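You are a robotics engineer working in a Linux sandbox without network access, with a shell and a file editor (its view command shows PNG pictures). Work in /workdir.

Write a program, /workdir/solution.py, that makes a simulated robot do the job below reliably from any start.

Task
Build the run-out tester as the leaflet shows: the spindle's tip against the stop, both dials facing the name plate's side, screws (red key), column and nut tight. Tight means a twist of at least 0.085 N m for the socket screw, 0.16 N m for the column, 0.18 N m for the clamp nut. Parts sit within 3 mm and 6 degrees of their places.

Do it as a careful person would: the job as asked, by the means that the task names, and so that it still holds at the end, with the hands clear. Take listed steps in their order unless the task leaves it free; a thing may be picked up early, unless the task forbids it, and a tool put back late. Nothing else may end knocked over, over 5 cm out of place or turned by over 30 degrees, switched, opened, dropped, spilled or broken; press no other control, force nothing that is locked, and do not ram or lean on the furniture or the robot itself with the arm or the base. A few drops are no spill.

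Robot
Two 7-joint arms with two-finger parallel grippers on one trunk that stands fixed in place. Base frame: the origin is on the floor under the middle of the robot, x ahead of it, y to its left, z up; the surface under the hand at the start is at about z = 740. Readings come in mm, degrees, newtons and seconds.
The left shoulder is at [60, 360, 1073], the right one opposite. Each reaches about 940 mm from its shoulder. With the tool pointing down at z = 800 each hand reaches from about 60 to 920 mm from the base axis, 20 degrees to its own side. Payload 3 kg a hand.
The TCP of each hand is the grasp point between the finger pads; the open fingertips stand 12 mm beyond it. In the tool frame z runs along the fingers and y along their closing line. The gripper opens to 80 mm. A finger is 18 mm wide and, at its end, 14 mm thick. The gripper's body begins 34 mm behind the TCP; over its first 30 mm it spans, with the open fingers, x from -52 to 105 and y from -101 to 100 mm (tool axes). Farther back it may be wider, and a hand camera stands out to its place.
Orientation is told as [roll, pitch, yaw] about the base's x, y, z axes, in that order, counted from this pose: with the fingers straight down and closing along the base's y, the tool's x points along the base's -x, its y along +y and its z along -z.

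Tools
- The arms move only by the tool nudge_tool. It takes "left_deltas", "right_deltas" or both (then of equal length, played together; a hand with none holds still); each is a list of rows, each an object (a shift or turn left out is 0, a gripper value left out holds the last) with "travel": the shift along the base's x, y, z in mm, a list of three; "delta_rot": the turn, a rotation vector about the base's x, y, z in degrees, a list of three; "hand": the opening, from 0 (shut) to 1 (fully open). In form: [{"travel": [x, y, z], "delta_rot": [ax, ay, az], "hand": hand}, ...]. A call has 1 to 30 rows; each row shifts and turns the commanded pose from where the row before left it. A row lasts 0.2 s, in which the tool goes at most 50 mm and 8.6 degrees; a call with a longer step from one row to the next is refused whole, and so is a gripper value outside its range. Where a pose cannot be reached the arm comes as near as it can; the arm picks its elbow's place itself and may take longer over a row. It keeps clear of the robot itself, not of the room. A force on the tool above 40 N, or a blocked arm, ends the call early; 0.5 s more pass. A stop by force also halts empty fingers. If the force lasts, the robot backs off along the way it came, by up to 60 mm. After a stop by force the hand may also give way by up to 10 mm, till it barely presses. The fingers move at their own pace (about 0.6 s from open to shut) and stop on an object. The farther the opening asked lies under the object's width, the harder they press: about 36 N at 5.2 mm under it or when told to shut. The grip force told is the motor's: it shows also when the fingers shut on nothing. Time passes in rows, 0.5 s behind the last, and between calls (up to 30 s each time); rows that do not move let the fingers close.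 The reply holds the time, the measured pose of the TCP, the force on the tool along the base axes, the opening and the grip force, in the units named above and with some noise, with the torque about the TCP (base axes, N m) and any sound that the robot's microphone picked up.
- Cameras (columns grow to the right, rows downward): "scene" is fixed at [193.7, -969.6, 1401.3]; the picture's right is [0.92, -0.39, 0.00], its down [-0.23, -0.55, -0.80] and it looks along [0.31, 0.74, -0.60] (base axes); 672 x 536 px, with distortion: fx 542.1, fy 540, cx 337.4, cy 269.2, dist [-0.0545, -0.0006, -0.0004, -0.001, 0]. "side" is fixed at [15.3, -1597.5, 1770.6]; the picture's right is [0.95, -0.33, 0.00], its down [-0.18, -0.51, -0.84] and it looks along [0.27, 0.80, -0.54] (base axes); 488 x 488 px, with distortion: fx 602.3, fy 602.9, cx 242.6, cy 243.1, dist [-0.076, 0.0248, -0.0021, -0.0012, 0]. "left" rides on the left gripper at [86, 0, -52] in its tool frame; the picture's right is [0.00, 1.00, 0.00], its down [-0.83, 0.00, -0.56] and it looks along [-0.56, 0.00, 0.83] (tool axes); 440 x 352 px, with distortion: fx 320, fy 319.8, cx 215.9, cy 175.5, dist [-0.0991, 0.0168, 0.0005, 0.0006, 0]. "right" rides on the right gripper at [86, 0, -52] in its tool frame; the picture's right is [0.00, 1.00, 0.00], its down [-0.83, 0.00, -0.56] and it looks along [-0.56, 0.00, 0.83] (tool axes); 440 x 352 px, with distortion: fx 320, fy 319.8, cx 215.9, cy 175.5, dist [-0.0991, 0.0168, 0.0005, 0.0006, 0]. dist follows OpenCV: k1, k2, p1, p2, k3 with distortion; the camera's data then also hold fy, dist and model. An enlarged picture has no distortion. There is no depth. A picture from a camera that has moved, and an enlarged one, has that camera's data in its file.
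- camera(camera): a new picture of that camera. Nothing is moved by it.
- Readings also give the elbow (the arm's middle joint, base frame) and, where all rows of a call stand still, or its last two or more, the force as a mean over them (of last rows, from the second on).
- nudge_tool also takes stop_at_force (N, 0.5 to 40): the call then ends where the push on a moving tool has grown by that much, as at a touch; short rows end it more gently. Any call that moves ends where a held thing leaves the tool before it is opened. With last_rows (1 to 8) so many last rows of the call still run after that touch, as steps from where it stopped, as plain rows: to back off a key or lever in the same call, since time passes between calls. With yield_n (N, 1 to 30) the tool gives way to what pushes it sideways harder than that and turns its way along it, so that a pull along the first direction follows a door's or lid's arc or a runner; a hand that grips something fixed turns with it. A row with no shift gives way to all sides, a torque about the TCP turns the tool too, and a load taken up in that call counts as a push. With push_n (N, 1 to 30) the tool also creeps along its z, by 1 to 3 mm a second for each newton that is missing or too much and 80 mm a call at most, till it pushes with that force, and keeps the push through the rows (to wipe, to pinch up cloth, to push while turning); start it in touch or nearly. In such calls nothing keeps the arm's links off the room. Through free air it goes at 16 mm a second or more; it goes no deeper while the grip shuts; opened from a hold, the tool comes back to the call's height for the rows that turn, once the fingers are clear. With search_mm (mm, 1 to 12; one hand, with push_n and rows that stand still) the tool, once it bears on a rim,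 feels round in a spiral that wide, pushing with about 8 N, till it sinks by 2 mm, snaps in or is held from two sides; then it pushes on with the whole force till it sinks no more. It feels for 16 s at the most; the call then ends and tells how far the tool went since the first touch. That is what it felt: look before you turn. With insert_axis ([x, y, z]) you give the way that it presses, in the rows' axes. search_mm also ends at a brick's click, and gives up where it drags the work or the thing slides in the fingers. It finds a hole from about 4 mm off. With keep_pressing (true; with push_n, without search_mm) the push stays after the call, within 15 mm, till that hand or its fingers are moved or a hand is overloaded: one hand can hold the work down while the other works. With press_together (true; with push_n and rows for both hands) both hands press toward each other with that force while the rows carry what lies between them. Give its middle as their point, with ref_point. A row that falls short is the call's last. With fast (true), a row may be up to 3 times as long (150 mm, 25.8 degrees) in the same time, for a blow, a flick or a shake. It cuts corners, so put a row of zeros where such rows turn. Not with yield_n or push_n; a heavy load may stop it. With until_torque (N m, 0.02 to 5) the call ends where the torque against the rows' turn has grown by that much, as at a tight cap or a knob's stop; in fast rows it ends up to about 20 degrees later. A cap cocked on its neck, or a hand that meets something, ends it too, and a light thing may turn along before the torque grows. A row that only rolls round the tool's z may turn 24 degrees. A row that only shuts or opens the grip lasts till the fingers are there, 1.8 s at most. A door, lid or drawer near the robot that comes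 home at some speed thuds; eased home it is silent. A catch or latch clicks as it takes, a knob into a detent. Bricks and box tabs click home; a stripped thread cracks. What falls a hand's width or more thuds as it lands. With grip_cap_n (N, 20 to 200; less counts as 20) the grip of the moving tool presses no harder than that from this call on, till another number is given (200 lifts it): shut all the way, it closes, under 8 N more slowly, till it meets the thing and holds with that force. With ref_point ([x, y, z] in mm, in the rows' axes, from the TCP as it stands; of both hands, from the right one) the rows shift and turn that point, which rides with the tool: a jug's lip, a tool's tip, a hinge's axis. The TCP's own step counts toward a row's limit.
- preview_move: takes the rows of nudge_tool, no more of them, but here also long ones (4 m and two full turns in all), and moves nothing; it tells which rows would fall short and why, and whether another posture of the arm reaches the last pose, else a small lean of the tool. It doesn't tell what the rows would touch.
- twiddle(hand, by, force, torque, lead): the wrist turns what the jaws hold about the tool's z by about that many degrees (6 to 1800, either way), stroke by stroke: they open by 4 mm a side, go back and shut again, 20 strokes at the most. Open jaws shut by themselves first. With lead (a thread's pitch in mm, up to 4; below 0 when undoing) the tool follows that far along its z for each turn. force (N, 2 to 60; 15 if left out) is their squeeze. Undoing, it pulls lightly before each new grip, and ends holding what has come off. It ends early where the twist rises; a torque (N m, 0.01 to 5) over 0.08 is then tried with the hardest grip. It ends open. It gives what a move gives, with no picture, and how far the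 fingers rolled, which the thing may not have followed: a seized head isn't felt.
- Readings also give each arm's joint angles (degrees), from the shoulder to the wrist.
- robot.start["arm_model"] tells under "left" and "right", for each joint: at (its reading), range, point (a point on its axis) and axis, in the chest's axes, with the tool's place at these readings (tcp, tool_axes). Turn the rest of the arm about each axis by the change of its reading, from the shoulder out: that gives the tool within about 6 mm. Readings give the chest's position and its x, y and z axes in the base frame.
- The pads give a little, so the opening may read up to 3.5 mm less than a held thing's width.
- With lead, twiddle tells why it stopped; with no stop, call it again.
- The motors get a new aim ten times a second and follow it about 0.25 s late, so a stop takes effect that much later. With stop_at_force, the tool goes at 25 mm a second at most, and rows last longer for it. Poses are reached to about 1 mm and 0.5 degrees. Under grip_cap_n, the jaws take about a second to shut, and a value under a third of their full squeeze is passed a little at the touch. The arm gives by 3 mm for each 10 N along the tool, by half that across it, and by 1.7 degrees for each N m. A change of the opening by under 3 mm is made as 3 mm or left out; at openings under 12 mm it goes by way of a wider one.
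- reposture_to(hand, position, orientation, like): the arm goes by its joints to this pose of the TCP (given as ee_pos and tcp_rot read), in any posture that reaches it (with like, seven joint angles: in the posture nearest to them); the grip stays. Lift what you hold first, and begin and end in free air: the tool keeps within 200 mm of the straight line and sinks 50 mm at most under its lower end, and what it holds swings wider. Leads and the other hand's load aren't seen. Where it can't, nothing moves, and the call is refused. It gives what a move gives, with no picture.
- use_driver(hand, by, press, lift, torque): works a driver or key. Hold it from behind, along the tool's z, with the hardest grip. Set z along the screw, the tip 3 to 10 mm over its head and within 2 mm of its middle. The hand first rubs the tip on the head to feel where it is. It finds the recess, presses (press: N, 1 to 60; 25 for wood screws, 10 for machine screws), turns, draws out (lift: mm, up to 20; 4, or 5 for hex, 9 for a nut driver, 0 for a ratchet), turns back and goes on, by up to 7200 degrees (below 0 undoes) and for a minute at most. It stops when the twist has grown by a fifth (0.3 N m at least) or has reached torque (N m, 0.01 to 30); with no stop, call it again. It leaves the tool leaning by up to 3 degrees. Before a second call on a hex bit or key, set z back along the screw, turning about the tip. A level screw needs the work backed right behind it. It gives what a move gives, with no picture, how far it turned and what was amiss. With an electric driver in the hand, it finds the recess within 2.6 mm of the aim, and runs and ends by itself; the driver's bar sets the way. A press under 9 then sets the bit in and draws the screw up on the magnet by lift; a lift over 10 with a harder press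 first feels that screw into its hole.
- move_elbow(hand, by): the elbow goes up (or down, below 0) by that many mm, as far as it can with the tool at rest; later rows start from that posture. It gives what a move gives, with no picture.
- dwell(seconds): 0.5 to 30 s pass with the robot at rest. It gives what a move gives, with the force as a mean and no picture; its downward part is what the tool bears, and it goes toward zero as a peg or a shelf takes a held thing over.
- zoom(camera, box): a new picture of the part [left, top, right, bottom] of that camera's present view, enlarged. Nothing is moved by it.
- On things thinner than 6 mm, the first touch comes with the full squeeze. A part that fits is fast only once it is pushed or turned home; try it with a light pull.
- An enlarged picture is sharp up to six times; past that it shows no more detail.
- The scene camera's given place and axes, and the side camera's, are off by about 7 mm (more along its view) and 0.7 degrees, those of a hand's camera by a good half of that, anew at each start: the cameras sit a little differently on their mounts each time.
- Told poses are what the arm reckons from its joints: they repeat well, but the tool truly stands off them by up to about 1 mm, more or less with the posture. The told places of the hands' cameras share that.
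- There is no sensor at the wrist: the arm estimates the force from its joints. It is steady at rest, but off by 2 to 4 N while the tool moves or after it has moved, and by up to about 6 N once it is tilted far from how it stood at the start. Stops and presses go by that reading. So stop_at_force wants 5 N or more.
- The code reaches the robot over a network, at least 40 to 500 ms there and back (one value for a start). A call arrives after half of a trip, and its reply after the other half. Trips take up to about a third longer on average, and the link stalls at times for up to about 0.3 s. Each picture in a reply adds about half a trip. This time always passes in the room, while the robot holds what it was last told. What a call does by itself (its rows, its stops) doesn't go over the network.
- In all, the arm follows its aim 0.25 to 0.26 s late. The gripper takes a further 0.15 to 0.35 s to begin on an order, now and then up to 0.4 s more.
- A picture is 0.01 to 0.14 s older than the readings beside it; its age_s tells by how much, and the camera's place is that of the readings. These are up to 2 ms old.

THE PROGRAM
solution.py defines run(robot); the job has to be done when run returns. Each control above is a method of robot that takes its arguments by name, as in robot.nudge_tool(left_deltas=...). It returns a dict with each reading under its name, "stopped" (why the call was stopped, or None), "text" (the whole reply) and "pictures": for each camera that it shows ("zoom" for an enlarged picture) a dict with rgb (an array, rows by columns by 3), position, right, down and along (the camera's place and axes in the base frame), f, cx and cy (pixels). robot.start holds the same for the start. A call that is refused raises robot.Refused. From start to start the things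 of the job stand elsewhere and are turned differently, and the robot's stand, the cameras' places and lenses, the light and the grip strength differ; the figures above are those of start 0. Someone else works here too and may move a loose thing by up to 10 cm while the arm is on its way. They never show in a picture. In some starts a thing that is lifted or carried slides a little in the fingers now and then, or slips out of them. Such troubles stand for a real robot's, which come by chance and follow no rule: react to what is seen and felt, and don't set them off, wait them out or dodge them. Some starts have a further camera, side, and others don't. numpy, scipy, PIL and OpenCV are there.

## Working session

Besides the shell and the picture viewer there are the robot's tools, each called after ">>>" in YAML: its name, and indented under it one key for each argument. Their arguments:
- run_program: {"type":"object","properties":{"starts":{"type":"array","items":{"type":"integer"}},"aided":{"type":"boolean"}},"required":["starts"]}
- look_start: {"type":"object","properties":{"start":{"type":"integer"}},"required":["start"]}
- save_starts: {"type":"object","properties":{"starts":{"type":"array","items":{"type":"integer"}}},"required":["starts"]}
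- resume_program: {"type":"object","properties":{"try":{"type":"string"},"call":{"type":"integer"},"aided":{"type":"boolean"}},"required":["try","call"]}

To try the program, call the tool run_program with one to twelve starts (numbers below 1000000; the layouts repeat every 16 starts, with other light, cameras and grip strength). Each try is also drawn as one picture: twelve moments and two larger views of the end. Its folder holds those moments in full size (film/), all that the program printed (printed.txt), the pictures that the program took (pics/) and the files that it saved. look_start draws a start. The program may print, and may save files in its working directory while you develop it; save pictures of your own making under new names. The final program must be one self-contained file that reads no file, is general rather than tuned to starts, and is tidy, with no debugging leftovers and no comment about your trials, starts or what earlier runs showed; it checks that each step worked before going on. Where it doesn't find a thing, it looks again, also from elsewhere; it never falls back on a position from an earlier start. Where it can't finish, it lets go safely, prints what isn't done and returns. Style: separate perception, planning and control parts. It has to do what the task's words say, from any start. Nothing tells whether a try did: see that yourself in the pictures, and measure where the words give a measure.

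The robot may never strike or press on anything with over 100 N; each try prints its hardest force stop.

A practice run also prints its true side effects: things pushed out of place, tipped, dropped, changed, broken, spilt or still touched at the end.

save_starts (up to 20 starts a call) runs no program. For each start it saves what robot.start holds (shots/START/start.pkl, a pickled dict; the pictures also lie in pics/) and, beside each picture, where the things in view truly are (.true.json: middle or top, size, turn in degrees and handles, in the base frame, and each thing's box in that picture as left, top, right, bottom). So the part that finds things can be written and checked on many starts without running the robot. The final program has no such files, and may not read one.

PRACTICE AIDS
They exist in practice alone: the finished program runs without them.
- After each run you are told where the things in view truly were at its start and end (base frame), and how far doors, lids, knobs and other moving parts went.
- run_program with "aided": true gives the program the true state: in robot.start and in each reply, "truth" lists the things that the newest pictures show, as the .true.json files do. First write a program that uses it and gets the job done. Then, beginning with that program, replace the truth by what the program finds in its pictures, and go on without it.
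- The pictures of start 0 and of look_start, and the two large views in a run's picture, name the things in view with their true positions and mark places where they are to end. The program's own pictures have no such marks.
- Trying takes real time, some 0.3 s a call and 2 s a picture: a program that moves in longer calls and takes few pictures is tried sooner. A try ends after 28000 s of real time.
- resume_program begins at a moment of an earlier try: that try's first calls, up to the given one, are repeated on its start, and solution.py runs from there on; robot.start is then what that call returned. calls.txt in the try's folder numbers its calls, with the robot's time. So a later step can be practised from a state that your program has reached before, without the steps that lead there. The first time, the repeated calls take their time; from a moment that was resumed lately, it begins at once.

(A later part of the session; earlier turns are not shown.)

```bash
cd /workdir && cat src/55_world.py src/70_control.py src/75_motion.py
```

```text
# ======================================================================================
# Planning: what is on the bench, and the room that it leaves
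# ======================================================================================

class Setback(Exception):
    """A step has to be begun again."""


class Slip(Setback):
    """A hand has lost its part."""


class Failure(Setback):
    """Something did not work; there may be another way."""


class Refusal(Failure):
    """The robot would not make a move."""


class World:
    """The things on the bench, as far as they are known."""

    def __init__(self):
        self.base = Thing(BASE)
        self.boards, self.scenery = [], []
        self.parts = [Thing(kind) for kind in PARTS for _ in range(kind.count)]
        self.built = []

    @property
    def fixtures(self):
        return [self.base] + self.boards + self.scenery

    def known(self, *but):
        return [part for part in self.parts if part.T is not None and part not in but]

    def things(self, *but):
        return [thing for thing in self.fixtures + self.parts if thing.T is not None and thing not in but]

    def loose(self, kind=None):
        return [part for part in self.parts if part not in self.built and kind in (None, part.kind)]

    def holders(self, kind):
        return [board.T @ T for board in self.boards for holder, T in HOLDERS.get(kind, ()) if board.kind is holder]

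    def in_holder(self, part):
        return any((np.array(unlike(part.kind, part.T, T)) < (4.5, 4)).all() for T in self.holders(part.kind))

    def unseen(self):
        """Stand-ins, in their holders, for the parts whose place is not known."""
        return [Thing(part.kind, T) for part in self.parts if part.T is None for T in self.holders(part.kind)]

    def move(self, fixture, T):
        """Gives a fixture a new pose; what is built on the base, or lies on a board, goes with it."""
        riders = self.built if fixture is self.base else \
            [part for part in self.known(*self.built) if over(fixture, part.centre) and part.centre[2] < BOARD_Z + 58]
        for part in riders:
            part.T = T @ inverse(fixture.T) @ part.T
        fixture.T = T

    @property
    def front(self):
        """The x at which the boards begin, a little way in from the bench's edge."""
        return min(apply(board.T, board.shape.corners)[:, 0].min() for board in self.boards)

    def near_edge(self, point):
        return point[0] < self.front + 70

    def on_bench(self, points):
        """Which points lie near the boards or the base, and not before the bench's edge."""
        near = [thing.shape.distance(apply(inverse(thing.T), points)) < 170 for thing in self.boards + [self.base]]
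        return np.any(near, axis=0) & (points[:, 0] > self.front - 60)

    def in_reach(self, points):
        """Which points lie where a part may have rolled to, and a hand can get."""
        return (points[:, 0] > self.front - 60) & (np.hypot(points[:, 0] - 60, np.abs(points[:, 1]) - 360) < 820)

    def set_down(self, part):
        """Corrects the lean and the height of a part that all but rests on a board or the bench."""
        level = laid(part.kind, part.T)
        if gap(level, part.T)[1] < max(3.5, 120 / part.shape.radius):
            part.T = level
        height = self.height(apply(part.T, part.shape.corners))
        if -3 < height < 1.2:
            part.T = shifted(part.T, -height * Z)

    def height(self, points):
        return height_over(self.fixtures, points)


class Room:
    """The free room among some things, and beside the links of an arm."""

    def __init__(self, things, links=np.zeros((0, 3))):
        self.links = links
        self.items = [(thing.shape, inverse(thing.T), apply(thing.T, thing.shape.skin)) for thing in things]
        self.lows = np.array([skin.min(0) for *_, skin in self.items]).reshape(-1, 3)
        self.highs = np.array([skin.max(0) for *_, skin in self.items]).reshape(-1, 3)

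    def near(self, low, high):
        return [self.items[i] for i in np.flatnonzero(((self.lows < high) & (self.highs > low)).all(axis=1))]

    def around(self, shape, T, most=15.0):
        """How far a shape at a pose is from everything, up to most; below 0 it collides."""
        corners, back = apply(T, shape.corners), inverse(T)
        low, high = corners.min(0) - most, corners.max(0) + most
        least = min(most, corners[:, 2].min() - TABLE_Z)
        if len(self.links):
            least = min(least, shape.distance(apply(back, self.links)).min() - LINK_RADIUS)
        for other, other_back, skin in self.near(low, high):
            if least < -1:
                break
            skin = skin[((skin > low) & (skin < high)).all(axis=1)]
            least = min(least, other.distance(apply(other_back, corners)).min(),
                        shape.distance(apply(back, skin)).min() if len(skin) else most)
        return least

    def around_links(self, links, most=15.0):
        """The same for the links of an arm, which also have to keep off the trunk."""
        reach = LINK_RADIUS + most
        gaps = [reach, links[:, 2].min() - TABLE_Z, np.hypot(*links.T[:2]).min() - TRUNK_RADIUS]
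        for other, back, skin in self.near(links.min(0) - reach, links.max(0) + reach):
            close = links[other.distance(apply(back, links)) < reach]
            if len(close):
                gaps.append(np.linalg.norm(skin[::4, None] - close, axis=2).min() if other.radius < 200 else
                            other.distance(apply(back, close)).min())
        if len(self.links):
            gaps.append(np.linalg.norm(links[:, None] - self.links, axis=2).min() - LINK_RADIUS)
        return min(gaps) - LINK_RADIUS

    def hides(self, point, eye):
        low, high = np.minimum(point, eye), np.maximum(point, eye)
        return any(shape.hides(apply(back, [point]), apply(back, eye), 1.0)[0] for shape, back, _ in self.near(low, high))

    def posture(self, chain, T):
        """The easiest posture that reaches a pose with its links clear, or None."""
        return next((q for q in chain.postures(T) if self.around_links(chain.links(q)) > 12), None)


def lying_on(part, others):
    """Those of the others that lifting the part would lift or tip."""
    def hit(other):
        room = Room([other])
        now = room.around(part.shape, shifted(part.T, 3 * Z))
        return min(room.around(part.shape, shifted(part.T, rise * Z)) for rise in (7, 12, 20, 35)) < min(now, -1.0) \
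            or now < -2.5

    return [other for other in others if other.centre[2] > part.centre[2] - 8 and hit(other)]


def resting_places(world, part, level, lift, count=20):
    """Poses of a part, turned as level, so far over spots on a board or between the two that have free room round them."""
    body = (part.shape.skin - part.shape.centre) @ level.T
    plan_view = thinned(body * (1, 1, 0), 5)
    things = world.things(part) + world.unseen()
    skins = np.vstack([apply(thing.T, thing.shape.skin) for thing in things])
    right, left = sorted(board.centre[1] for board in world.boards)
    on_boards = [apply(board.T, (x, y, 0)) for board in world.boards for x in range(-105, 106, 15) for y in range(-120, 121, 15)]
    between = [(x, y, TABLE_Z) for x in range(400, 680, 15) for y in np.arange(right, left, 15)]
    rated = []
    for spots in (np.array(on_boards), np.array(between)):
        empty = [thing.shape.distance(apply(inverse(thing.T), spots + 5 * Z)) > 3 for thing in things]
        spots = spots[np.all(empty, axis=0) & (spots[:, 0] > max(400, world.front + 70))]
        if len(spots):
            clutter = cKDTree(skins[skins[:, 2] > spots[0, 2] - 3, :2])
            away = np.linalg.norm(spots - part.centre, axis=1)
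            for yaw in (0, 45, -45, 90, -90):
                outline = plan_view @ turn(Z, yaw).T
                free = clutter.query((spots[:, None] + outline)[..., :2], distance_upper_bound=45)[0].min(axis=1).clip(0, 45)
                rated += [(away[i] / 25 - free[i], spots[i], yaw) for i in np.flatnonzero((free > 8) & (away > 40))]
    chosen = []
    for _, spot, yaw in sorted(rated, key=lambda entry: entry[0]):
        if len(chosen) < count and all(np.linalg.norm(spot - other) > 40 or yaw != turned for other, turned in chosen):
            chosen.append((spot, yaw))
    return [pose(spot + (lift - body[:, 2].min()) * Z, turn(Z, yaw) @ level) @ pose(-part.shape.centre) for spot, yaw in chosen]
# ======================================================================================
# Control: the two arms
# ======================================================================================

SIDES = ("left", "right")


class Arm:
    """One arm: its last readings, the pose that it was last told, and the part that it holds."""

    def __init__(self, side, start):
        self.side, self.sign = side, 1 if side == "left" else -1
        chest = pose(start["chest position"], np.array(start["chest axes"], float).T)
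        self.chain = Chain(start["arm_model"][side], chest)
        self.load = self.hold = self.first_hold = self.pinch = None
        self.read(start)
        self.aim = self.T
        self.camera = Camera(apply(inverse(self.T), start["pictures"][side]["position"]))

    def read(self, reply):
        get = lambda name: np.array(reply[f"{self.side}_{name}"], float)
        self.T = pose(get("ee_pos"), Rotation.from_euler("xyz", get("tcp_rot"), degrees=True).as_matrix() @ DOWN)
        self.joints, self.force, self.torque = get("joint angles"), get("contact_force"), get("wrist_torque")
        self.width = float(get("grip_width"))
        if self.load:
            self.load.T = self.T @ self.hold

    def holds(self, part, T=None, anew=True):
        """Notes which part the hand holds, if any, and where that is; anew unless it is the same hold, better seen."""
        self.load = part
        if part:
            part.T, self.hold = T, inverse(self.T) @ T
            self.first_hold = self.hold if anew else self.first_hold

    @property
    def grasp(self):
        return Grasp(inverse(self.hold), self.pinch, 0, True)

    @property
    def hand(self):
        return Thing(hand_kind(round(self.width)), self.T)


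def rows_of(poses):
    """The rows that lead through poses. The robot takes shifts in tenths of a millimetre."""
    travels = np.diff([(T[:3, 3] - poses[0][:3, 3]).round(1) for T in poses], axis=0).round(1)
    return [{"travel": travel.tolist(), "delta_rot": rotvec(b[:3, :3] @ a[:3, :3].T).round(4).tolist()}
            for travel, a, b in zip(travels, poses, poses[1:])]


class Rig:
    """The robot's controls, with the arms' state kept up to date."""

    def __init__(self, robot):
        self.robot = robot
        self.arms = [Arm(side, robot.start) for side in SIDES]

    def other(self, arm):
        return self.arms[arm is self.arms[0]]

    def call(self, tool, **arguments):
        try:
            reply = getattr(self.robot, tool)(**arguments)
        except self.robot.Refused as refusal:
            raise Refusal(f"{tool} was refused: {refusal}") from refusal
        if "left_ee_pos" in reply:
            for arm in self.arms:
                arm.read(reply)
        return reply

    def work(self, tool, arm, **arguments):
        """Calls a control that moves an arm by itself."""
        reply = self.call(tool, hand=arm.side, **arguments)
        arm.aim = arm.T
        self.check_holds(reply)
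        return reply

    def check_holds(self, reply):
        """Raises Slip if a hand's jaws have shut past its part. They open again, and the part is taken to be below."""
        if "left the tool" in (reply["stopped"] or ""):
            self.call("dwell", seconds=1.0)
        for arm in self.arms:
            part = arm.load
            if part and arm.width < max(min(arm.pinch - 4.5, 0.5 * arm.pinch), 1.5):
                arm.holds(None)
                part.T = shifted(part.T, (BOARD_Z - apply(part.T, part.shape.corners)[:, 2].min()) * Z)
                self.grip(arm, max(arm.pinch, 12))
                raise Slip(f"the {part.kind.name} has slipped out")

    def swing(self, arm, T, posture):
        """Turns the joints evenly to a pose, and to the posture there that is nearest to the one given."""
        angles = Rotation.from_matrix(T[:3, :3] @ DOWN).as_euler("xyz", degrees=True)
        reply = self.work("reposture_to", arm, position=T[:3, 3].tolist(), orientation=angles.tolist(), like=posture.tolist())
        if reply["stopped"] or gap(arm.T, T)[0] > 6:
            raise Failure(f"the {arm.side} arm did not arrive ({reply['stopped']})")
        arm.aim = T

    def play(self, arm, path, opening=None, **options):
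        """Sends poses as rows, 30 a call; returns the last reply, which may tell of a stop."""
        for first in range(0, len(path), 30):
            poses = [arm.aim] + path[first:first + 30]
            rows = rows_of(poses)
            if opening is not None:
                rows[0]["hand"] = float(np.clip(opening / FULL_OPENING, 0, 1))
            arm.aim = poses[-1]
            reply = self.call("nudge_tool", **{arm.side + "_deltas": rows}, **options)
            astray = opening is None and (np.array(gap(arm.aim, arm.T)) > (2.5, 1.2)).any() and np.linalg.norm(arm.force) < 6
            if "on the row's line" in reply["text"]:
                arm.aim = min((T for a, b in zip(poses, poses[1:]) for T in [a] + glide(a, b, step=0.2, turn_step=0.5)),
                              key=lambda T: sum(gap(T, arm.T)))
            elif reply["stopped"] or astray or "push_n" in options:
                arm.aim = arm.T
            self.check_holds(reply)
            if reply["stopped"]:
                break
        return reply

    def grip(self, arm, opening):
        return self.play(arm, [arm.aim], opening)

    def allows(self, arm, path):
        """Whether the robot itself finds a path in reach."""
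        poses = [arm.aim] + path[::-1][::len(path) // 30 + 1][::-1]
        return "every row is in reach" in self.call("preview_move", **{arm.side + "_deltas": rows_of(poses)})["text"]
# ======================================================================================
# Control: moves through the room
# ======================================================================================

BERTH = 14.0        # the room that a travelling hand keeps round itself
CRUISE_Z = 812.0    # it stays above this height, and so above any lying part that has not been seen
LEVELS = (0, 830, 865, 900, 935, 970, 1020, 1070)      # the heights at which it may swing across


def swing_stops(poses):
    """The numbers of the poses that a swing is sent to: the robot takes it in one go only if it is fairly straight."""
    points = np.array(poses)[:, :3, 3]
    stray = np.linalg.norm(points - np.linspace(points[0], points[-1], len(points)), axis=1).max()
    sink = points[[0, -1], 2].min() - points[:, 2].min()
    return [len(poses) - 1] if stray < 170 and sink < 35 else [len(poses) // 2, len(poses) - 1]


class Mover:
    """Takes the hands from pose to pose without touching anything."""

    def __init__(self, rig, world):
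        self.rig, self.world = rig, world

    def room(self, arm, *but):
        """The room that everything but its own load leaves an arm."""
        other = self.rig.other(arm)
        things = [thing for thing in self.world.things(arm.load, *but) if thing.kind.colour != SOFT]
        return Room(things + self.world.unseen() + [other.hand], other.chain.links(other.joints))

    @staticmethod
    def clearance(room, arm, T):
        free = room.around(hand_shape(arm.width), T, BERTH)
        return min(free, room.around(arm.load.shape, T @ arm.hold, BERTH)) if arm.load else free

    def outsets(self, arm, room):
        """Poses and postures to set out from: the arm's own, and then those a clear step to the side."""
        yield arm.aim, arm.joints
        free = min(self.clearance(room, arm, arm.aim) - 1, 3.0)
        for length, yaw in itertools.product((45, 90), range(0, 360, 45)):
            path = glide(arm.aim, shifted(arm.aim, length * (turn(Z, yaw) @ X + 0.3 * Z)), 8)
            q = arm.chain.trace(arm.joints, path[::-3][::-1])
            if q is not None and all(self.clearance(room, arm, T) >= free for T in path):
                yield path[-1], q

    def routes(self, arm, room, outset, joints, goal, like):
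        """Clear routes, the lowest first: the poses that lead up, and the postures and poses of the swing from there."""
        chain = arm.chain
        link_room = min(room.around_links(chain.links(joints)) - 1, 0)
        ends = [(T, min(self.clearance(room, arm, T) - 1, 3.0)) for T in (outset, goal)]
        corners = np.vstack([hand_shape(arm.width).corners] + ([apply(arm.hold, arm.load.shape.corners)] if arm.load else []))

        def clear(T):
            away = [np.linalg.norm(T[:2, 3] - end[:2, 3]) + gap(T, end)[1] for end, _ in ends]
            needed = min([BERTH] + [free + 0.25 * distance for distance, (_, free) in zip(away, ends)])
            return (min(away) < 40 or apply(T, corners)[:, 2].min() > CRUISE_Z) and self.clearance(room, arm, T) >= needed

        def way_up(T, q, free, level):
            """The pose and the posture at a level over an end. A load is lifted away from the bench's edge."""
            ways = [Z + 0.7 * X] if arm.load and T is outset and self.world.near_edge(T[:3, 3]) else []
            outward = unit((T[:3, 3] - chain.shoulder) * (1, 1, 0))
            for way in ways + [Z, Z + 0.6 * outward] + [Z - 1.5 * T[:3, 2]] * int(T[2, 2] < 0.2):
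                path = glide(T, shifted(T, way * max(level - T[2, 3], 0) / way[2]), 16)
                top = chain.trace(q, [T] + path[::-3][::-1])
                if top is not None and all(self.clearance(room, arm, P) >= free for P in path):
                    return path[-1], top
            return None

        for level in LEVELS:
            if level and level < min(outset[2, 3], goal[2, 3]) + 10:
                continue
            tops = [way_up(T, q, free, level) for (T, free), q in zip(ends, (joints, like))]
            if all(tops):
                (start, first), (end, last) = tops
                postures = np.linspace(first, last, 2 + int(np.max(np.abs(last - first) / (1.5, 1.5, 2, 2, 5, 5, 7))))
                poses = chain.forward(postures)[0]
                if all(map(clear, poses)) and all(room.around_links(chain.links(q)) > link_room for q in postures[::-4]):
                    yield (outset, start), postures, [*poses[:-1], end]

    def travel(self, arm, goal, like=None, then=None):
        """Goes to a pose, in a posture much like the one given; makes sure that the pose then is in reach from there."""
        room = self.room(arm)
        if room.around_links(arm.chain.links(arm.joints)) < 0:
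            self.straighten(arm)
        like = room.posture(arm.chain, goal) if like is None else like
        if like is None:
            raise Failure("a pose is out of reach")
        outsets = itertools.islice(self.outsets(arm, room), 9)
        route = next((route for outset in outsets for route in self.routes(arm, room, *outset, goal, like)), None)
        if route is None:
            raise Failure("no clear way was found")
        way_up, postures, poses = route
        for T in way_up:
            self.go_straight(arm, T)
        for first, stop in itertools.pairwise([0] + swing_stops(poses)):
            try:
                self.rig.swing(arm, poses[stop], postures[stop])
            except Refusal:
                self.follow(arm, poses[first + 1:stop + 1])
        self.go_straight(arm, goal)
        if then is not None and not self.rig.allows(arm, glide(arm.aim, then)):
            raise Failure("the last stretch is out of reach")

    def follow(self, arm, poses):
        """Goes through some poses in straight stretches."""
        path = [T for A, B in itertools.pairwise([arm.aim, *poses]) for T in glide(A, B, 40.0)]
        if self.rig.play(arm, path)["stopped"] or gap(arm.T, poses[-1])[0] > 6:
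            raise Failure(f"the {arm.side} arm did not arrive")

    def go_straight(self, arm, goal):
        if max(gap(arm.aim, goal)) > 0.5:
            self.follow(arm, [goal])

    def slide(self, arm, goal, step=15.0, force=None):
        """Goes straight to a pose, step mm a row, or till it meets that force; tells whether it got there."""
        options = {"stop_at_force": force} if force else {}
        return not self.rig.play(arm, glide(arm.aim, goal, step=step), **options)["stopped"]

    def settle(self, arm, goal):
        """Comes down to a pose, and on the way makes up for what the arm stands off its aim."""
        for rise in (3, 0):
            lag = arm.aim @ inverse(arm.T)
            self.slide(arm, shifted(lag @ goal, rise * Z), 6.0)

    def straighten(self, arm):
        """Brings an elbow back up that has drifted to the side, as it does in long turns of the tool."""
        if abs(arm.joints[2]) > 30:
            self.rig.work("move_elbow", arm, by=150)

    def rise(self, arm):
        """Lifts the hand straight up till it and its load are clear of everything."""
        room = self.room(arm)
        heights = [z for z in range(20, 160, 10) if self.clearance(room, arm, shifted(arm.aim, z * Z)) > 10]
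        return self.slide(arm, shifted(arm.aim, (heights[0] if heights else 60) * Z), 12.0)

    def get_clear(self, arm):
        """Lifts a hand out from among the things, if it is there."""
        if self.clearance(self.room(arm), arm, arm.T) < 4:
            arm.aim = arm.T
            self.rise(arm)

    def park(self, arm):
        """Takes an arm up and out of the other's way; where the other hems it in, that goes first."""
        try:
            self.retire(arm)
        except Failure:
            self.retire(self.rig.other(arm))
            self.retire(arm)

    def retire(self, arm):
        posture = np.array([-20, -45, 0, 130, 0, 95, np.clip(arm.joints[6], -135, 45)])
        if np.abs(arm.joints - posture)[:6].max() > 15:
            self.travel(arm, arm.chain.forward(posture[None])[0][0], posture)
```

```bash
cd /workdir && cat src/30_view.py src/35_fit.py; cat dev/edit.py dev/b.sh dev/rv.py
```

```text
# ======================================================================================
# Perception: pictures
# ======================================================================================

PIXEL_ORIGIN = 0.5
EDGE_CONTRAST = 5.0
DIRECTIONS = 8


def ramp(x, low, high):
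    return np.clip((x - low) / (high - low), 0, 1)


def colour_norm(d):
    """The size of a colour difference, with hue counting more than brightness."""
    grey = d.mean(axis=-1)
    return np.sqrt(grey ** 2 + 1.5 * ((d - grey[..., None]) ** 2).sum(axis=-1))


def edge_quality(along, across):
    """From 0 to 1: how surely a change of colour along a normal is an edge with that normal."""
    clean = np.maximum(along - 0.7 * across - 1.0, 0)
    return clean ** 2 / (clean ** 2 + EDGE_CONTRAST ** 2) * (0.7 + 0.3 * clean / (clean + 25))


def tints(rgb, blur):
    """Redness, greenness and brightness on a log scale; shade changes only the last."""
    r, g, b = np.moveaxis(np.log(cv2.GaussianBlur(rgb.astype(np.float32), (0, 0), blur) + 4), -1, 0)
    return np.stack([r - b, g - (r + b) / 2, (r + g + b) / 3], axis=-1)


class Camera:
    """A hand's camera: its told place in the tool's frame, its offset from that, and the bench's tint in it."""

    def __init__(self, place):
        self.place, self.mount = place, np.eye(4)
        self.bench = np.zeros(3, np.float32)

    def balance(self, rgb):
        """Finds the bench's tint in a wide picture: it is common there, and so is the boards' redder one."""
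        t = tints(rgb, 1.5).reshape(-1, 3)
        counts, reds, greens = np.histogram2d(t[:, 0], t[:, 1], (80, 60), ((-0.4, 1.2), (-0.25, 0.35)))
        counts = cv2.GaussianBlur(counts, (0, 0), 1.5)
        both = counts[:-18] * np.sqrt(counts[18:])
        i, j = np.unravel_index(both.argmax(), both.shape)
        near = (np.abs(t[:, 0] - reds[i]) < 0.07) & (np.abs(t[:, 1] - greens[j]) < 0.035)
        self.bench = np.median(t[near], axis=0)


class View:
    """One picture with its camera. hands are the robot's hands as things, the camera's own first."""

    def __init__(self, picture, camera, hands):
        self.rgb, self.camera, self.hands = np.asarray(picture["rgb"]), camera, hands
        u, _, vt = np.linalg.svd(np.column_stack([picture["right"], picture["down"], picture["along"]]))
        self.told = pose(apply(hands[0].T, camera.place), u @ vt)
        self.f = np.array([picture["f"], picture.get("fy", picture["f"])], float)
        self.c = np.array([picture["cx"], picture["cy"]], float)
        self.dist = np.asarray(picture.get("dist", np.zeros(5)), float)
        self.size = np.array(self.rgb.shape[1::-1])
        self.tones = np.sqrt(cv2.GaussianBlur(self.rgb.astype(np.float32), (0, 0), 0.7) + 6) * 16
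        self.place()

    def place(self, correction=np.eye(4)):
        self.T = correction @ self.told @ self.camera.mount
        self.eye = self.T[:3, 3]

    def project(self, points):
        """Pixel positions of base-frame points; points behind the camera land far outside."""
        q = (points - self.eye) @ self.T[:3, :3]
        z = np.maximum(q[..., 2], 1e-3)
        x, y = q[..., 0] / z, q[..., 1] / z
        if self.dist.any():
            k1, k2, p1, p2, _ = self.dist
            r2 = np.minimum(x * x + y * y, 1.5)
            g = 1 + r2 * (k1 + r2 * k2)
            x, y = x * g + 2 * p1 * x * y + p2 * (r2 + 2 * x * x), y * g + p1 * (r2 + 2 * y * y) + 2 * p2 * x * y
        return np.clip(np.stack([x, y], axis=-1) * self.f + self.c - PIXEL_ORIGIN, -9999, 9999)

    def rays(self, pixels):
        K = np.array([[self.f[0], 0, self.c[0]], [0, self.f[1], self.c[1]], [0, 0, 1]])
        pixels = np.asarray(pixels, float).reshape(-1, 1, 2) + PIXEL_ORIGIN
        xy = cv2.undistortPoints(pixels, K, self.dist)[:, 0]
        return unit(np.column_stack([xy, np.ones(len(xy))]) @ self.T[:3, :3].T)

    def on_level(self, pixels, z):
        """Where the sight lines of pixels meet a level plane."""
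        rays = self.rays(pixels)
        return self.eye + rays * ((z - self.eye[2]) / np.minimum(rays[:, 2], -1e-3))[:, None]

    def inside(self, pixels, margin=0):
        return ((pixels >= margin) & (pixels <= self.size - 1 - margin)).all(axis=-1)

    def scale(self, point):
        """Pixels per millimetre at a point."""
        return self.f[0] / max((point - self.eye) @ self.T[:3, 2], 1.0)

    def sees(self, points, others=(), but=None):
        """Which points are in the picture and not behind the hands or other things, but one."""
        seen = self.inside(self.project(points), 3)
        if seen.any():
            middle = points.mean(0)
            spread = np.linalg.norm(points - middle, axis=1).max()
            sight = unit(self.eye - middle)
            for thing, shrink in [(t, -1.0) for t in self.hands] + [(t, 0.7) for t in others]:
                off = thing.centre - middle
                if seen.any() and thing is not but and np.linalg.norm(off - sight * max(off @ sight, 0)) < spread + thing.shape.radius:
                    back = inverse(thing.T)
                    seen[seen] = ~thing.shape.hides(apply(back, points[seen]), apply(back, self.eye), shrink)
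        return seen

    def silhouette(self, things, grow=0):
        """A mask of the pixels that things cover, grown or shrunk by some pixels."""
        mask = np.zeros(self.size[::-1], np.uint8)
        for thing in things:
            for hull, _ in thing.shape.solids:
                corners = apply(thing.T, hull.points[hull.vertices])
                corners = corners[(corners - self.eye) @ self.T[:3, 2] > 25]
                if len(corners) > 2:
                    cv2.fillConvexPoly(mask, cv2.convexHull(np.rint(self.project(corners)).astype(np.int32)), 1)
        kernel = np.ones((2 * abs(int(grow)) + 1,) * 2, np.uint8)
        return (cv2.dilate if grow > 0 else cv2.erode)(mask, kernel).astype(bool)

    def colours(self, boards=()):
        """For each pixel and each colour, from 0 to 1: how much the pixel is of that colour."""
        red, green, bright = np.moveaxis(tints(self.rgb, 0.9 if self.dist.any() else 1.4) - self.camera.bench, -1, 0)
        wooden = self.silhouette(boards, -2)
        maps = np.zeros((*red.shape, len(COLOURS)), np.float32)
        maps[..., GREEN] = ramp(green - 0.15 * red, 0.12, 0.32) * ramp(-red, -0.4, -0.1)
        maps[..., GOLD] = ramp(green, 0.04, 0.14) * ramp(red, 0.35, 0.7)
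        maps[..., BLUE] = ramp(-red, 0.45, 0.75) * (1 - maps[..., GREEN])
        maps[..., RED] = ramp(-green, 0.2, 0.4) * ramp(red, 0.3, 0.6)
        plain = np.clip(1 - maps.sum(axis=-1), 0, 1)
        neutral = plain * np.where(wooden, ramp(-red, -0.38, -0.15), ramp(-red - green, 0.04, 0.15))
        maps[..., WOOD] = plain * ramp(red, 0.2, 0.38)
        maps[..., BENCH] = np.clip(plain - neutral - maps[..., WOOD], 0, 1) * ramp(bright, -1.2, -0.8)
        maps[..., GREY] = neutral
        maps[..., LIGHT] = np.maximum(neutral * ramp(bright, -1.0, -0.5), plain * ramp(bright, 0.5, 0.7))
        maps[..., DARK] = plain * ramp(-bright, 0.3, 0.7) * np.maximum(neutral, 0.6 * ramp(-bright, 1.2, 1.9))
        return maps

    def stands_out(self, face):
        """For the pixels of a mask that covers a plain steel face, from 0 to 1: how much brighter or warmer each is."""
        v, u = np.nonzero(face)
        shades = tints(self.rgb, 1.2)[v, u]
        terms = np.column_stack([((u - u.mean()) / 100) ** i * ((v - v.mean()) / 100) ** j for i in range(4) for j in range(4 - i)])
        off, few = shades - np.median(shades, axis=0), slice(None, None, len(u) // 3000 + 1)
        for scale in (0.4, 0.2, 0.1, 0.06):
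            weights = 1 / (1 + (np.linalg.norm(off[few], axis=1, keepdims=True) / scale) ** 2)
            off = shades - terms @ np.linalg.lstsq(terms[few] * weights, shades[few] * weights, rcond=None)[0]
        return np.maximum(ramp(off[:, 2], 0.08, 0.3), ramp(off[:, 0], 0.04, 0.12))

    def changes(self, before, but):
        """For each pixel, from 0 to 1: how it differs from an earlier view from about here; some things are left out."""
        grid = np.dstack(np.meshgrid(*map(np.arange, self.size)))
        pixels = before.project(self.on_level(grid, TABLE_Z + 5)).reshape(grid.shape)
        then, kernel = sample(before.tones, pixels), np.ones((3, 3), np.uint8)
        then *= np.median(self.tones / then, axis=(0, 1))
        beyond = self.tones - np.clip(self.tones, cv2.erode(then, kernel), cv2.dilate(then, kernel))
        counts = before.inside(pixels, 2) & ~self.silhouette(but, 3) & ~self.silhouette(self.hands + before.hands, 8)
        return ramp(colour_norm(beyond), 4, 14) * counts

    def contrast(self, pixels, normals, reach, step):
        """Edge strength along the normals, from -reach to reach steps, and across them."""
        offsets = np.arange(-reach - 1, reach + 2) * step
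        across = normals[:, ::-1] * (1, -1)
        image = self.tones if step <= 1 else cv2.GaussianBlur(self.tones, (0, 0), 0.5 * step)
        lanes = [sample(image, (pixels + across * side * step)[:, None] + offsets[None, :, None] * normals[:, None])
                 for side in (-1, 0, 1)]
        mean = sum(lanes) / 3
        return colour_norm(mean[:, 2:] - mean[:, :-2]), colour_norm(lanes[2] - lanes[0])[:, 1:-1]


def sample(image, pixels):
    """An image's values at a grid of pixel positions."""
    u, v = pixels[..., 0].astype(np.float32), pixels[..., 1].astype(np.float32)
    planes = [image[..., i:i + 4] for i in range(0, image.shape[2], 4)] if image.ndim == 3 else [image]
    return np.dstack([cv2.remap(np.ascontiguousarray(plane), u, v, cv2.INTER_LINEAR, borderMode=cv2.BORDER_REPLICATE)
                      for plane in planes])


class Patch:
    """A view redrawn on a plane through the pose T, with res mm to a cell.

    layers holds, for each edge direction and then for each colour, how well each cell shows it."""

    def __init__(self, view, colours, covered, T, res, half):
        self.view, self.T, self.res, self.half = view, T, res, np.broadcast_to(half, 2)
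        u, v = np.meshgrid(*(np.arange(-n, n + 1) * res for n in self.half))
        self.points = apply(T, np.dstack([u, v, 0 * u]))
        pixels = view.project(self.points)
        blur = 0.4 * res * view.scale(T[:3, 3])
        soften = lambda image: cv2.GaussianBlur(image, (0, 0), blur) if blur > 0.7 else image
        self.valid = view.inside(pixels, 1) & (sample(covered.astype(np.float32), pixels)[..., 0] < 0.5)
        tones = sample(soften(view.tones), pixels)
        gain = 0.25 * max(1.0, 0.4 / blur) ** 0.7
        du, dv = (gain * cv2.Sobel(tones, cv2.CV_32F, *order) for order in ((1, 0), (0, 1)))
        angles = np.pi * np.arange(DIRECTIONS) / DIRECTIONS
        along = np.stack([colour_norm(du * np.float32(np.cos(a)) + dv * np.float32(np.sin(a))) for a in angles])
        strongest = along.max(axis=0)
        ridge = ramp(strongest / (cv2.blur(strongest, (5, 5)) + 1), 0.8, 1.3)
        edges = ridge * edge_quality(0.7 * along, np.roll(along, DIRECTIONS // 2, axis=0))
        edges = [0.3 * e + 0.7 * cv2.dilate(e, np.ones((3, 3), np.uint8)) for e in edges]
        self.layers = np.concatenate([edges, np.moveaxis(sample(soften(colours), pixels), -1, 0)])
        self.blank(~self.valid)

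    def blank(self, cells):
        self.valid &= ~cells
        self.layers[:, cells] = 0.25

    def cells(self, points):
        """Where the sight lines of points cross the patch, in cells from its middle."""
        back = inverse(self.T)
        eye, points = apply(back, self.view.eye), apply(back, points)
        return (eye[:2] + (points[..., :2] - eye[:2]) * eye[2] / (eye[2] - points[..., 2:])) / self.res


def direction_layer(along):
    """The layer that shows edges which run along these 2D vectors."""
    return np.rint(np.arctan2(along[..., 0], -along[..., 1]) * DIRECTIONS / np.pi).astype(int) % DIRECTIONS
# ======================================================================================
# Perception: the fit of a thing's edges to pictures
# ======================================================================================

class Matches:
    """The picture edges that lie within reach (mm) of a thing's edge points in one view."""

    def __init__(self, view, thing, reach, others=(), stride=1):
        self.view, self.thing, T = view, thing, thing.T
        local, tangents = thing.shape.outline(apply(inverse(T), view.eye), stride)
        points = apply(T, local)
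        seen = view.sees(points, others, thing)
        self.local, points, tangents = local[seen], points[seen], tangents[seen] @ T[:3, :3].T
        self.count, self.share = len(points), seen.mean() if len(seen) else 0.0
        if self.count < 4:
            return
        self.scale = view.scale(points.mean(0))
        self.reach = max(2.0, reach * self.scale)
        self.pixels = view.project(points)
        self.normals = unit(view.project(points + 0.1 * tangents) - self.pixels)[:, ::-1] * (1, -1)
        step = max(1.0, self.reach / 8, self.scale / 4)
        steps = int(np.ceil(self.reach / step)) + 1
        strength, across = view.contrast(self.pixels, self.normals, steps, step)
        before, middle, after = strength[:, :-2], strength[:, 1:-1], strength[:, 2:]
        fine = 0.5 * (before - after) / np.minimum(before - 2 * middle + after, -1e-6)
        self.offsets = (np.arange(1 - steps, steps) + np.clip(fine, -0.5, 0.5)) * step
        self.quality = ((middle >= before) & (middle > after)) * edge_quality(middle, across[:, 1:-1])

    def residuals(self, T):
        """For each point: the way to the likeliest edge in pixels, and the weight of that edge."""
        moved = np.sum((self.view.project(apply(T, self.local)) - self.pixels) * self.normals, axis=1)
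        ways = self.offsets - moved[:, None]
        weights = self.quality / (1 + (ways / (0.6 * self.reach)) ** 2) ** 2
        best = weights.argmax(axis=1)[:, None]
        return np.take_along_axis(ways, best, 1)[:, 0], np.take_along_axis(weights, best, 1)[:, 0]

    def jacobian(self, T, about):
        """How the points move along their normals with a small shift and turn about a point."""
        points = apply(T, self.local)
        q = (points - self.view.eye) @ self.view.T[:3, :3]
        n = self.normals * self.view.f / q[:, 2:]
        g = np.column_stack([n, -np.sum(n * q[:, :2], axis=1) / q[:, 2]]) @ self.view.T[:3, :3].T
        return np.hstack([g, np.cross(points - about, g)])

    @property
    def trust(self):
        """The weight of one pixel of residual: neighbouring points err together, and so do the models."""
        return 0.25 / (0.4 ** 2 + (0.15 * self.scale) ** 2 + (0.12 * self.reach) ** 2)


@dataclass
class Prior:
    """A belief that a pose is near T: the doubts (mm, degrees) along and about the axes R, at the point held."""
    T: np.ndarray
    shift: tuple = (50, 50, 50)
    turn: tuple = (90, 90, 90)
    R: np.ndarray = field(default_factory=lambda: np.eye(3))
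    held: np.ndarray = None

    def pull(self, T, pivot):
        """The stiffness, and the pull back to the belief, for a pose that turns about its own point pivot."""
        held = pivot if self.held is None else apply(inverse(self.T), self.held)
        H, lever = np.zeros((6, 6)), np.eye(6)
        H[:3, :3] = self.R / np.square(self.shift) @ self.R.T
        H[3:, 3:] = self.R / np.radians(self.turn) ** 2 @ self.R.T
        lever[:3, 3:] = np.cross(T[:3, :3] @ (held - pivot), np.eye(3))
        back = np.concatenate([apply(self.T, held) - apply(T, held), np.radians(rotvec(self.T[:3, :3] @ T[:3, :3].T))])
        return lever.T @ H @ lever, lever.T @ H @ back


def lying_flat(T):
    return Prior(T, (50, 50, 0.4), (0.05, 0.05, 90))


def levelled(fixture):
    """The pose of the base or a board, without the lean and the lift that fitting has given it."""
    return pose((*fixture.T[:2, 3], BASE_Z if fixture.kind is BASE else BOARD_Z), turn(Z, heading(fixture.T[:3, 0])))


def fit(things, views, reaches, others=(), priors=None, cameras=(), stride=1):
    """Moves things, and the mounts of the cameras named, until their edges match the views."""
    priors = priors or [Prior(thing.T) for thing in things]
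    size = 6 * (len(things) + len(cameras))
    block = lambda i: slice(6 * i, 6 * i + 6)
    for reach in reaches:
        matches = [(i, Matches(view, thing, reach, others, stride)) for i, thing in enumerate(things) for view in views]
        matches += [(None, Matches(view, view.hands[0], min(0.6 * reach + 0.1, 1.5)))
                    for view in views if view.camera in cameras]
        for _ in range(3):
            H, g = np.zeros((size, size)), np.zeros(size)
            for i, m in matches:
                if m.count >= 4:
                    T, J = m.thing.T, np.zeros((m.count, size))
                    if i is not None:
                        J[:, block(i)] = m.jacobian(T, m.thing.centre)
                    if m.view.camera in cameras:
                        J[:, block(len(things) + cameras.index(m.view.camera))] = \
                            -m.jacobian(T, m.view.eye) @ np.kron(np.eye(2), m.view.T[:3, :3])
                    ways, weights = m.residuals(T)
                    weights = weights * m.trust * (1.0 if i is None else stride)
                    H += J.T @ (J * weights[:, None])
                    g += J.T @ (weights * ways)
            pulls = [prior.pull(thing.T, thing.shape.centre) for thing, prior in zip(things, priors)]
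            pulls += [Prior(np.eye(4), (5, 5, 5), (0.5, 0.5, 0.5)).pull(camera.mount, 0 * Z) for camera in cameras]
            for i, (stiffness, pull) in enumerate(pulls):
                H[block(i), block(i)] += stiffness + np.diag([0.05] * 3 + [10.0] * 3)
                g[block(i)] += pull
            steps = np.linalg.solve(H, g).reshape(-1, 6)
            for thing, step in zip(things, steps):
                thing.T = twisted(thing.T, step, thing.centre)
            for camera, step in zip(cameras, steps[len(things):]):
                camera.mount = camera.mount @ twisted(np.eye(4), step, 0 * Z)
            for view in views if cameras else ():
                view.place()


def edge_score(thing, views, others=(), stride=1):
    """From 0 to 1: how well the edges that should show do show; and how many views' worth of them that is."""
    matches = [m for m in (Matches(view, thing, 1.2, others, stride) for view in views) if m.count >= 4]
    shares = [m.share for m in matches]
    return sum(m.share * m.residuals(thing.T)[1].mean() for m in matches) / max(sum(shares), 1e-9), sum(shares)
def sub(p,*pairs):
    s=open(p).read()
    for a,b in pairs:
        assert s.count(a)==1,(p,s.count(a),a)
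        s=s.replace(a,b)
    open(p,'w').write(s)
#!/bin/bash
# b.sh [run/state_N.pkl] : dev build, optionally resuming
cd /workdir; if [ -n "$1" ]; then echo "RESUME='$1'" > /tmp/res.py; else echo > /tmp/res.py; fi; shift
python dev/build.py dev/debug.py /tmp/res.py "$@"
"""Replay helpers for views.pkl of a run."""
import sys,time; sys.path.insert(0,'/workdir/dev'); from lib import *
S=load(); from sol import *
KINDS={k.name:k for k in PARTS+(BASE,VEE_BOARD,GAUGE_BOARD,LEAFLET)}
def records(run):
    out=[]; f=open(glob.glob(f'/workdir/runs/{run}/views.pkl')[0],'rb')
    while True:
        try: out.append(pickle.load(f))
        except EOFError: return out
def _thing(k,T): return Thing(KINDS[k] if isinstance(k,str) else Kind('rag',Shape(8,SOFT).solid(k),SOFT),T)
def world_of(d):
    th=[_thing(*t) for t in d['things']]; w=World(); n=len(w.parts); nb=d.get('nb',2)
    w.base,w.boards,w.scenery,w.parts=th[0],th[1:1+nb],th[1+nb:-n],th[-n:]; w.built=[w.parts[i] for i in d.get('built',[])]
    return w
def view_of(d,cam=None):
    c=cam or Camera(d.get('place',CAMERA_IN_TOOL[:3,3]))
    if not cam: c.mount,c.bench=d['mount'],d['bench']
    v=View({**d['pic'],'rgb':cv2.imdecode(d['pic']['rgb'],1)},c,[Thing(hand_kind(round(w)),T) for w,T in d['hands'][::1 if d['side']=='left' else -1]]); v.n=d['n']; v.side=d['side']
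    return v
def between(R,a,b): return [d for d in R if a<=d['n']<=b]
def evid(w,views,*but): return Evidence(views,[t for t in w.fixtures if t.kind.colour!=SOFT],w.known(*but))
def part(w,name,i=0): return [p for p in w.parts if p.kind.name.startswith(name)][i]
if __name__=='__main__':
    ims=[]
    for spec in sys.argv[1:]:   # run:a:b[:name[:i]]
        run,a,b,*nm=spec.split(':'); 
        for d in between(records(run),int(a),int(b)):
            w=world_of(d); v=view_of(d); th=[t for t in w.things() if t.kind.colour!=SOFT]
            if nm and nm[0]=='raw': im=v.rgb.copy()
            else: im=draw(v,[part(w,nm[0],int(nm[1]) if nm[1:] else 0)] if nm else th,1,th)
            cv2.putText(im,f"{run[-2:]}:{d['n']}",(3,14),0,0.5,(255,255,0)); ims.append(im)
    grid(ims,min(3,len(ims)) if len(ims)!=4 else 2)
```

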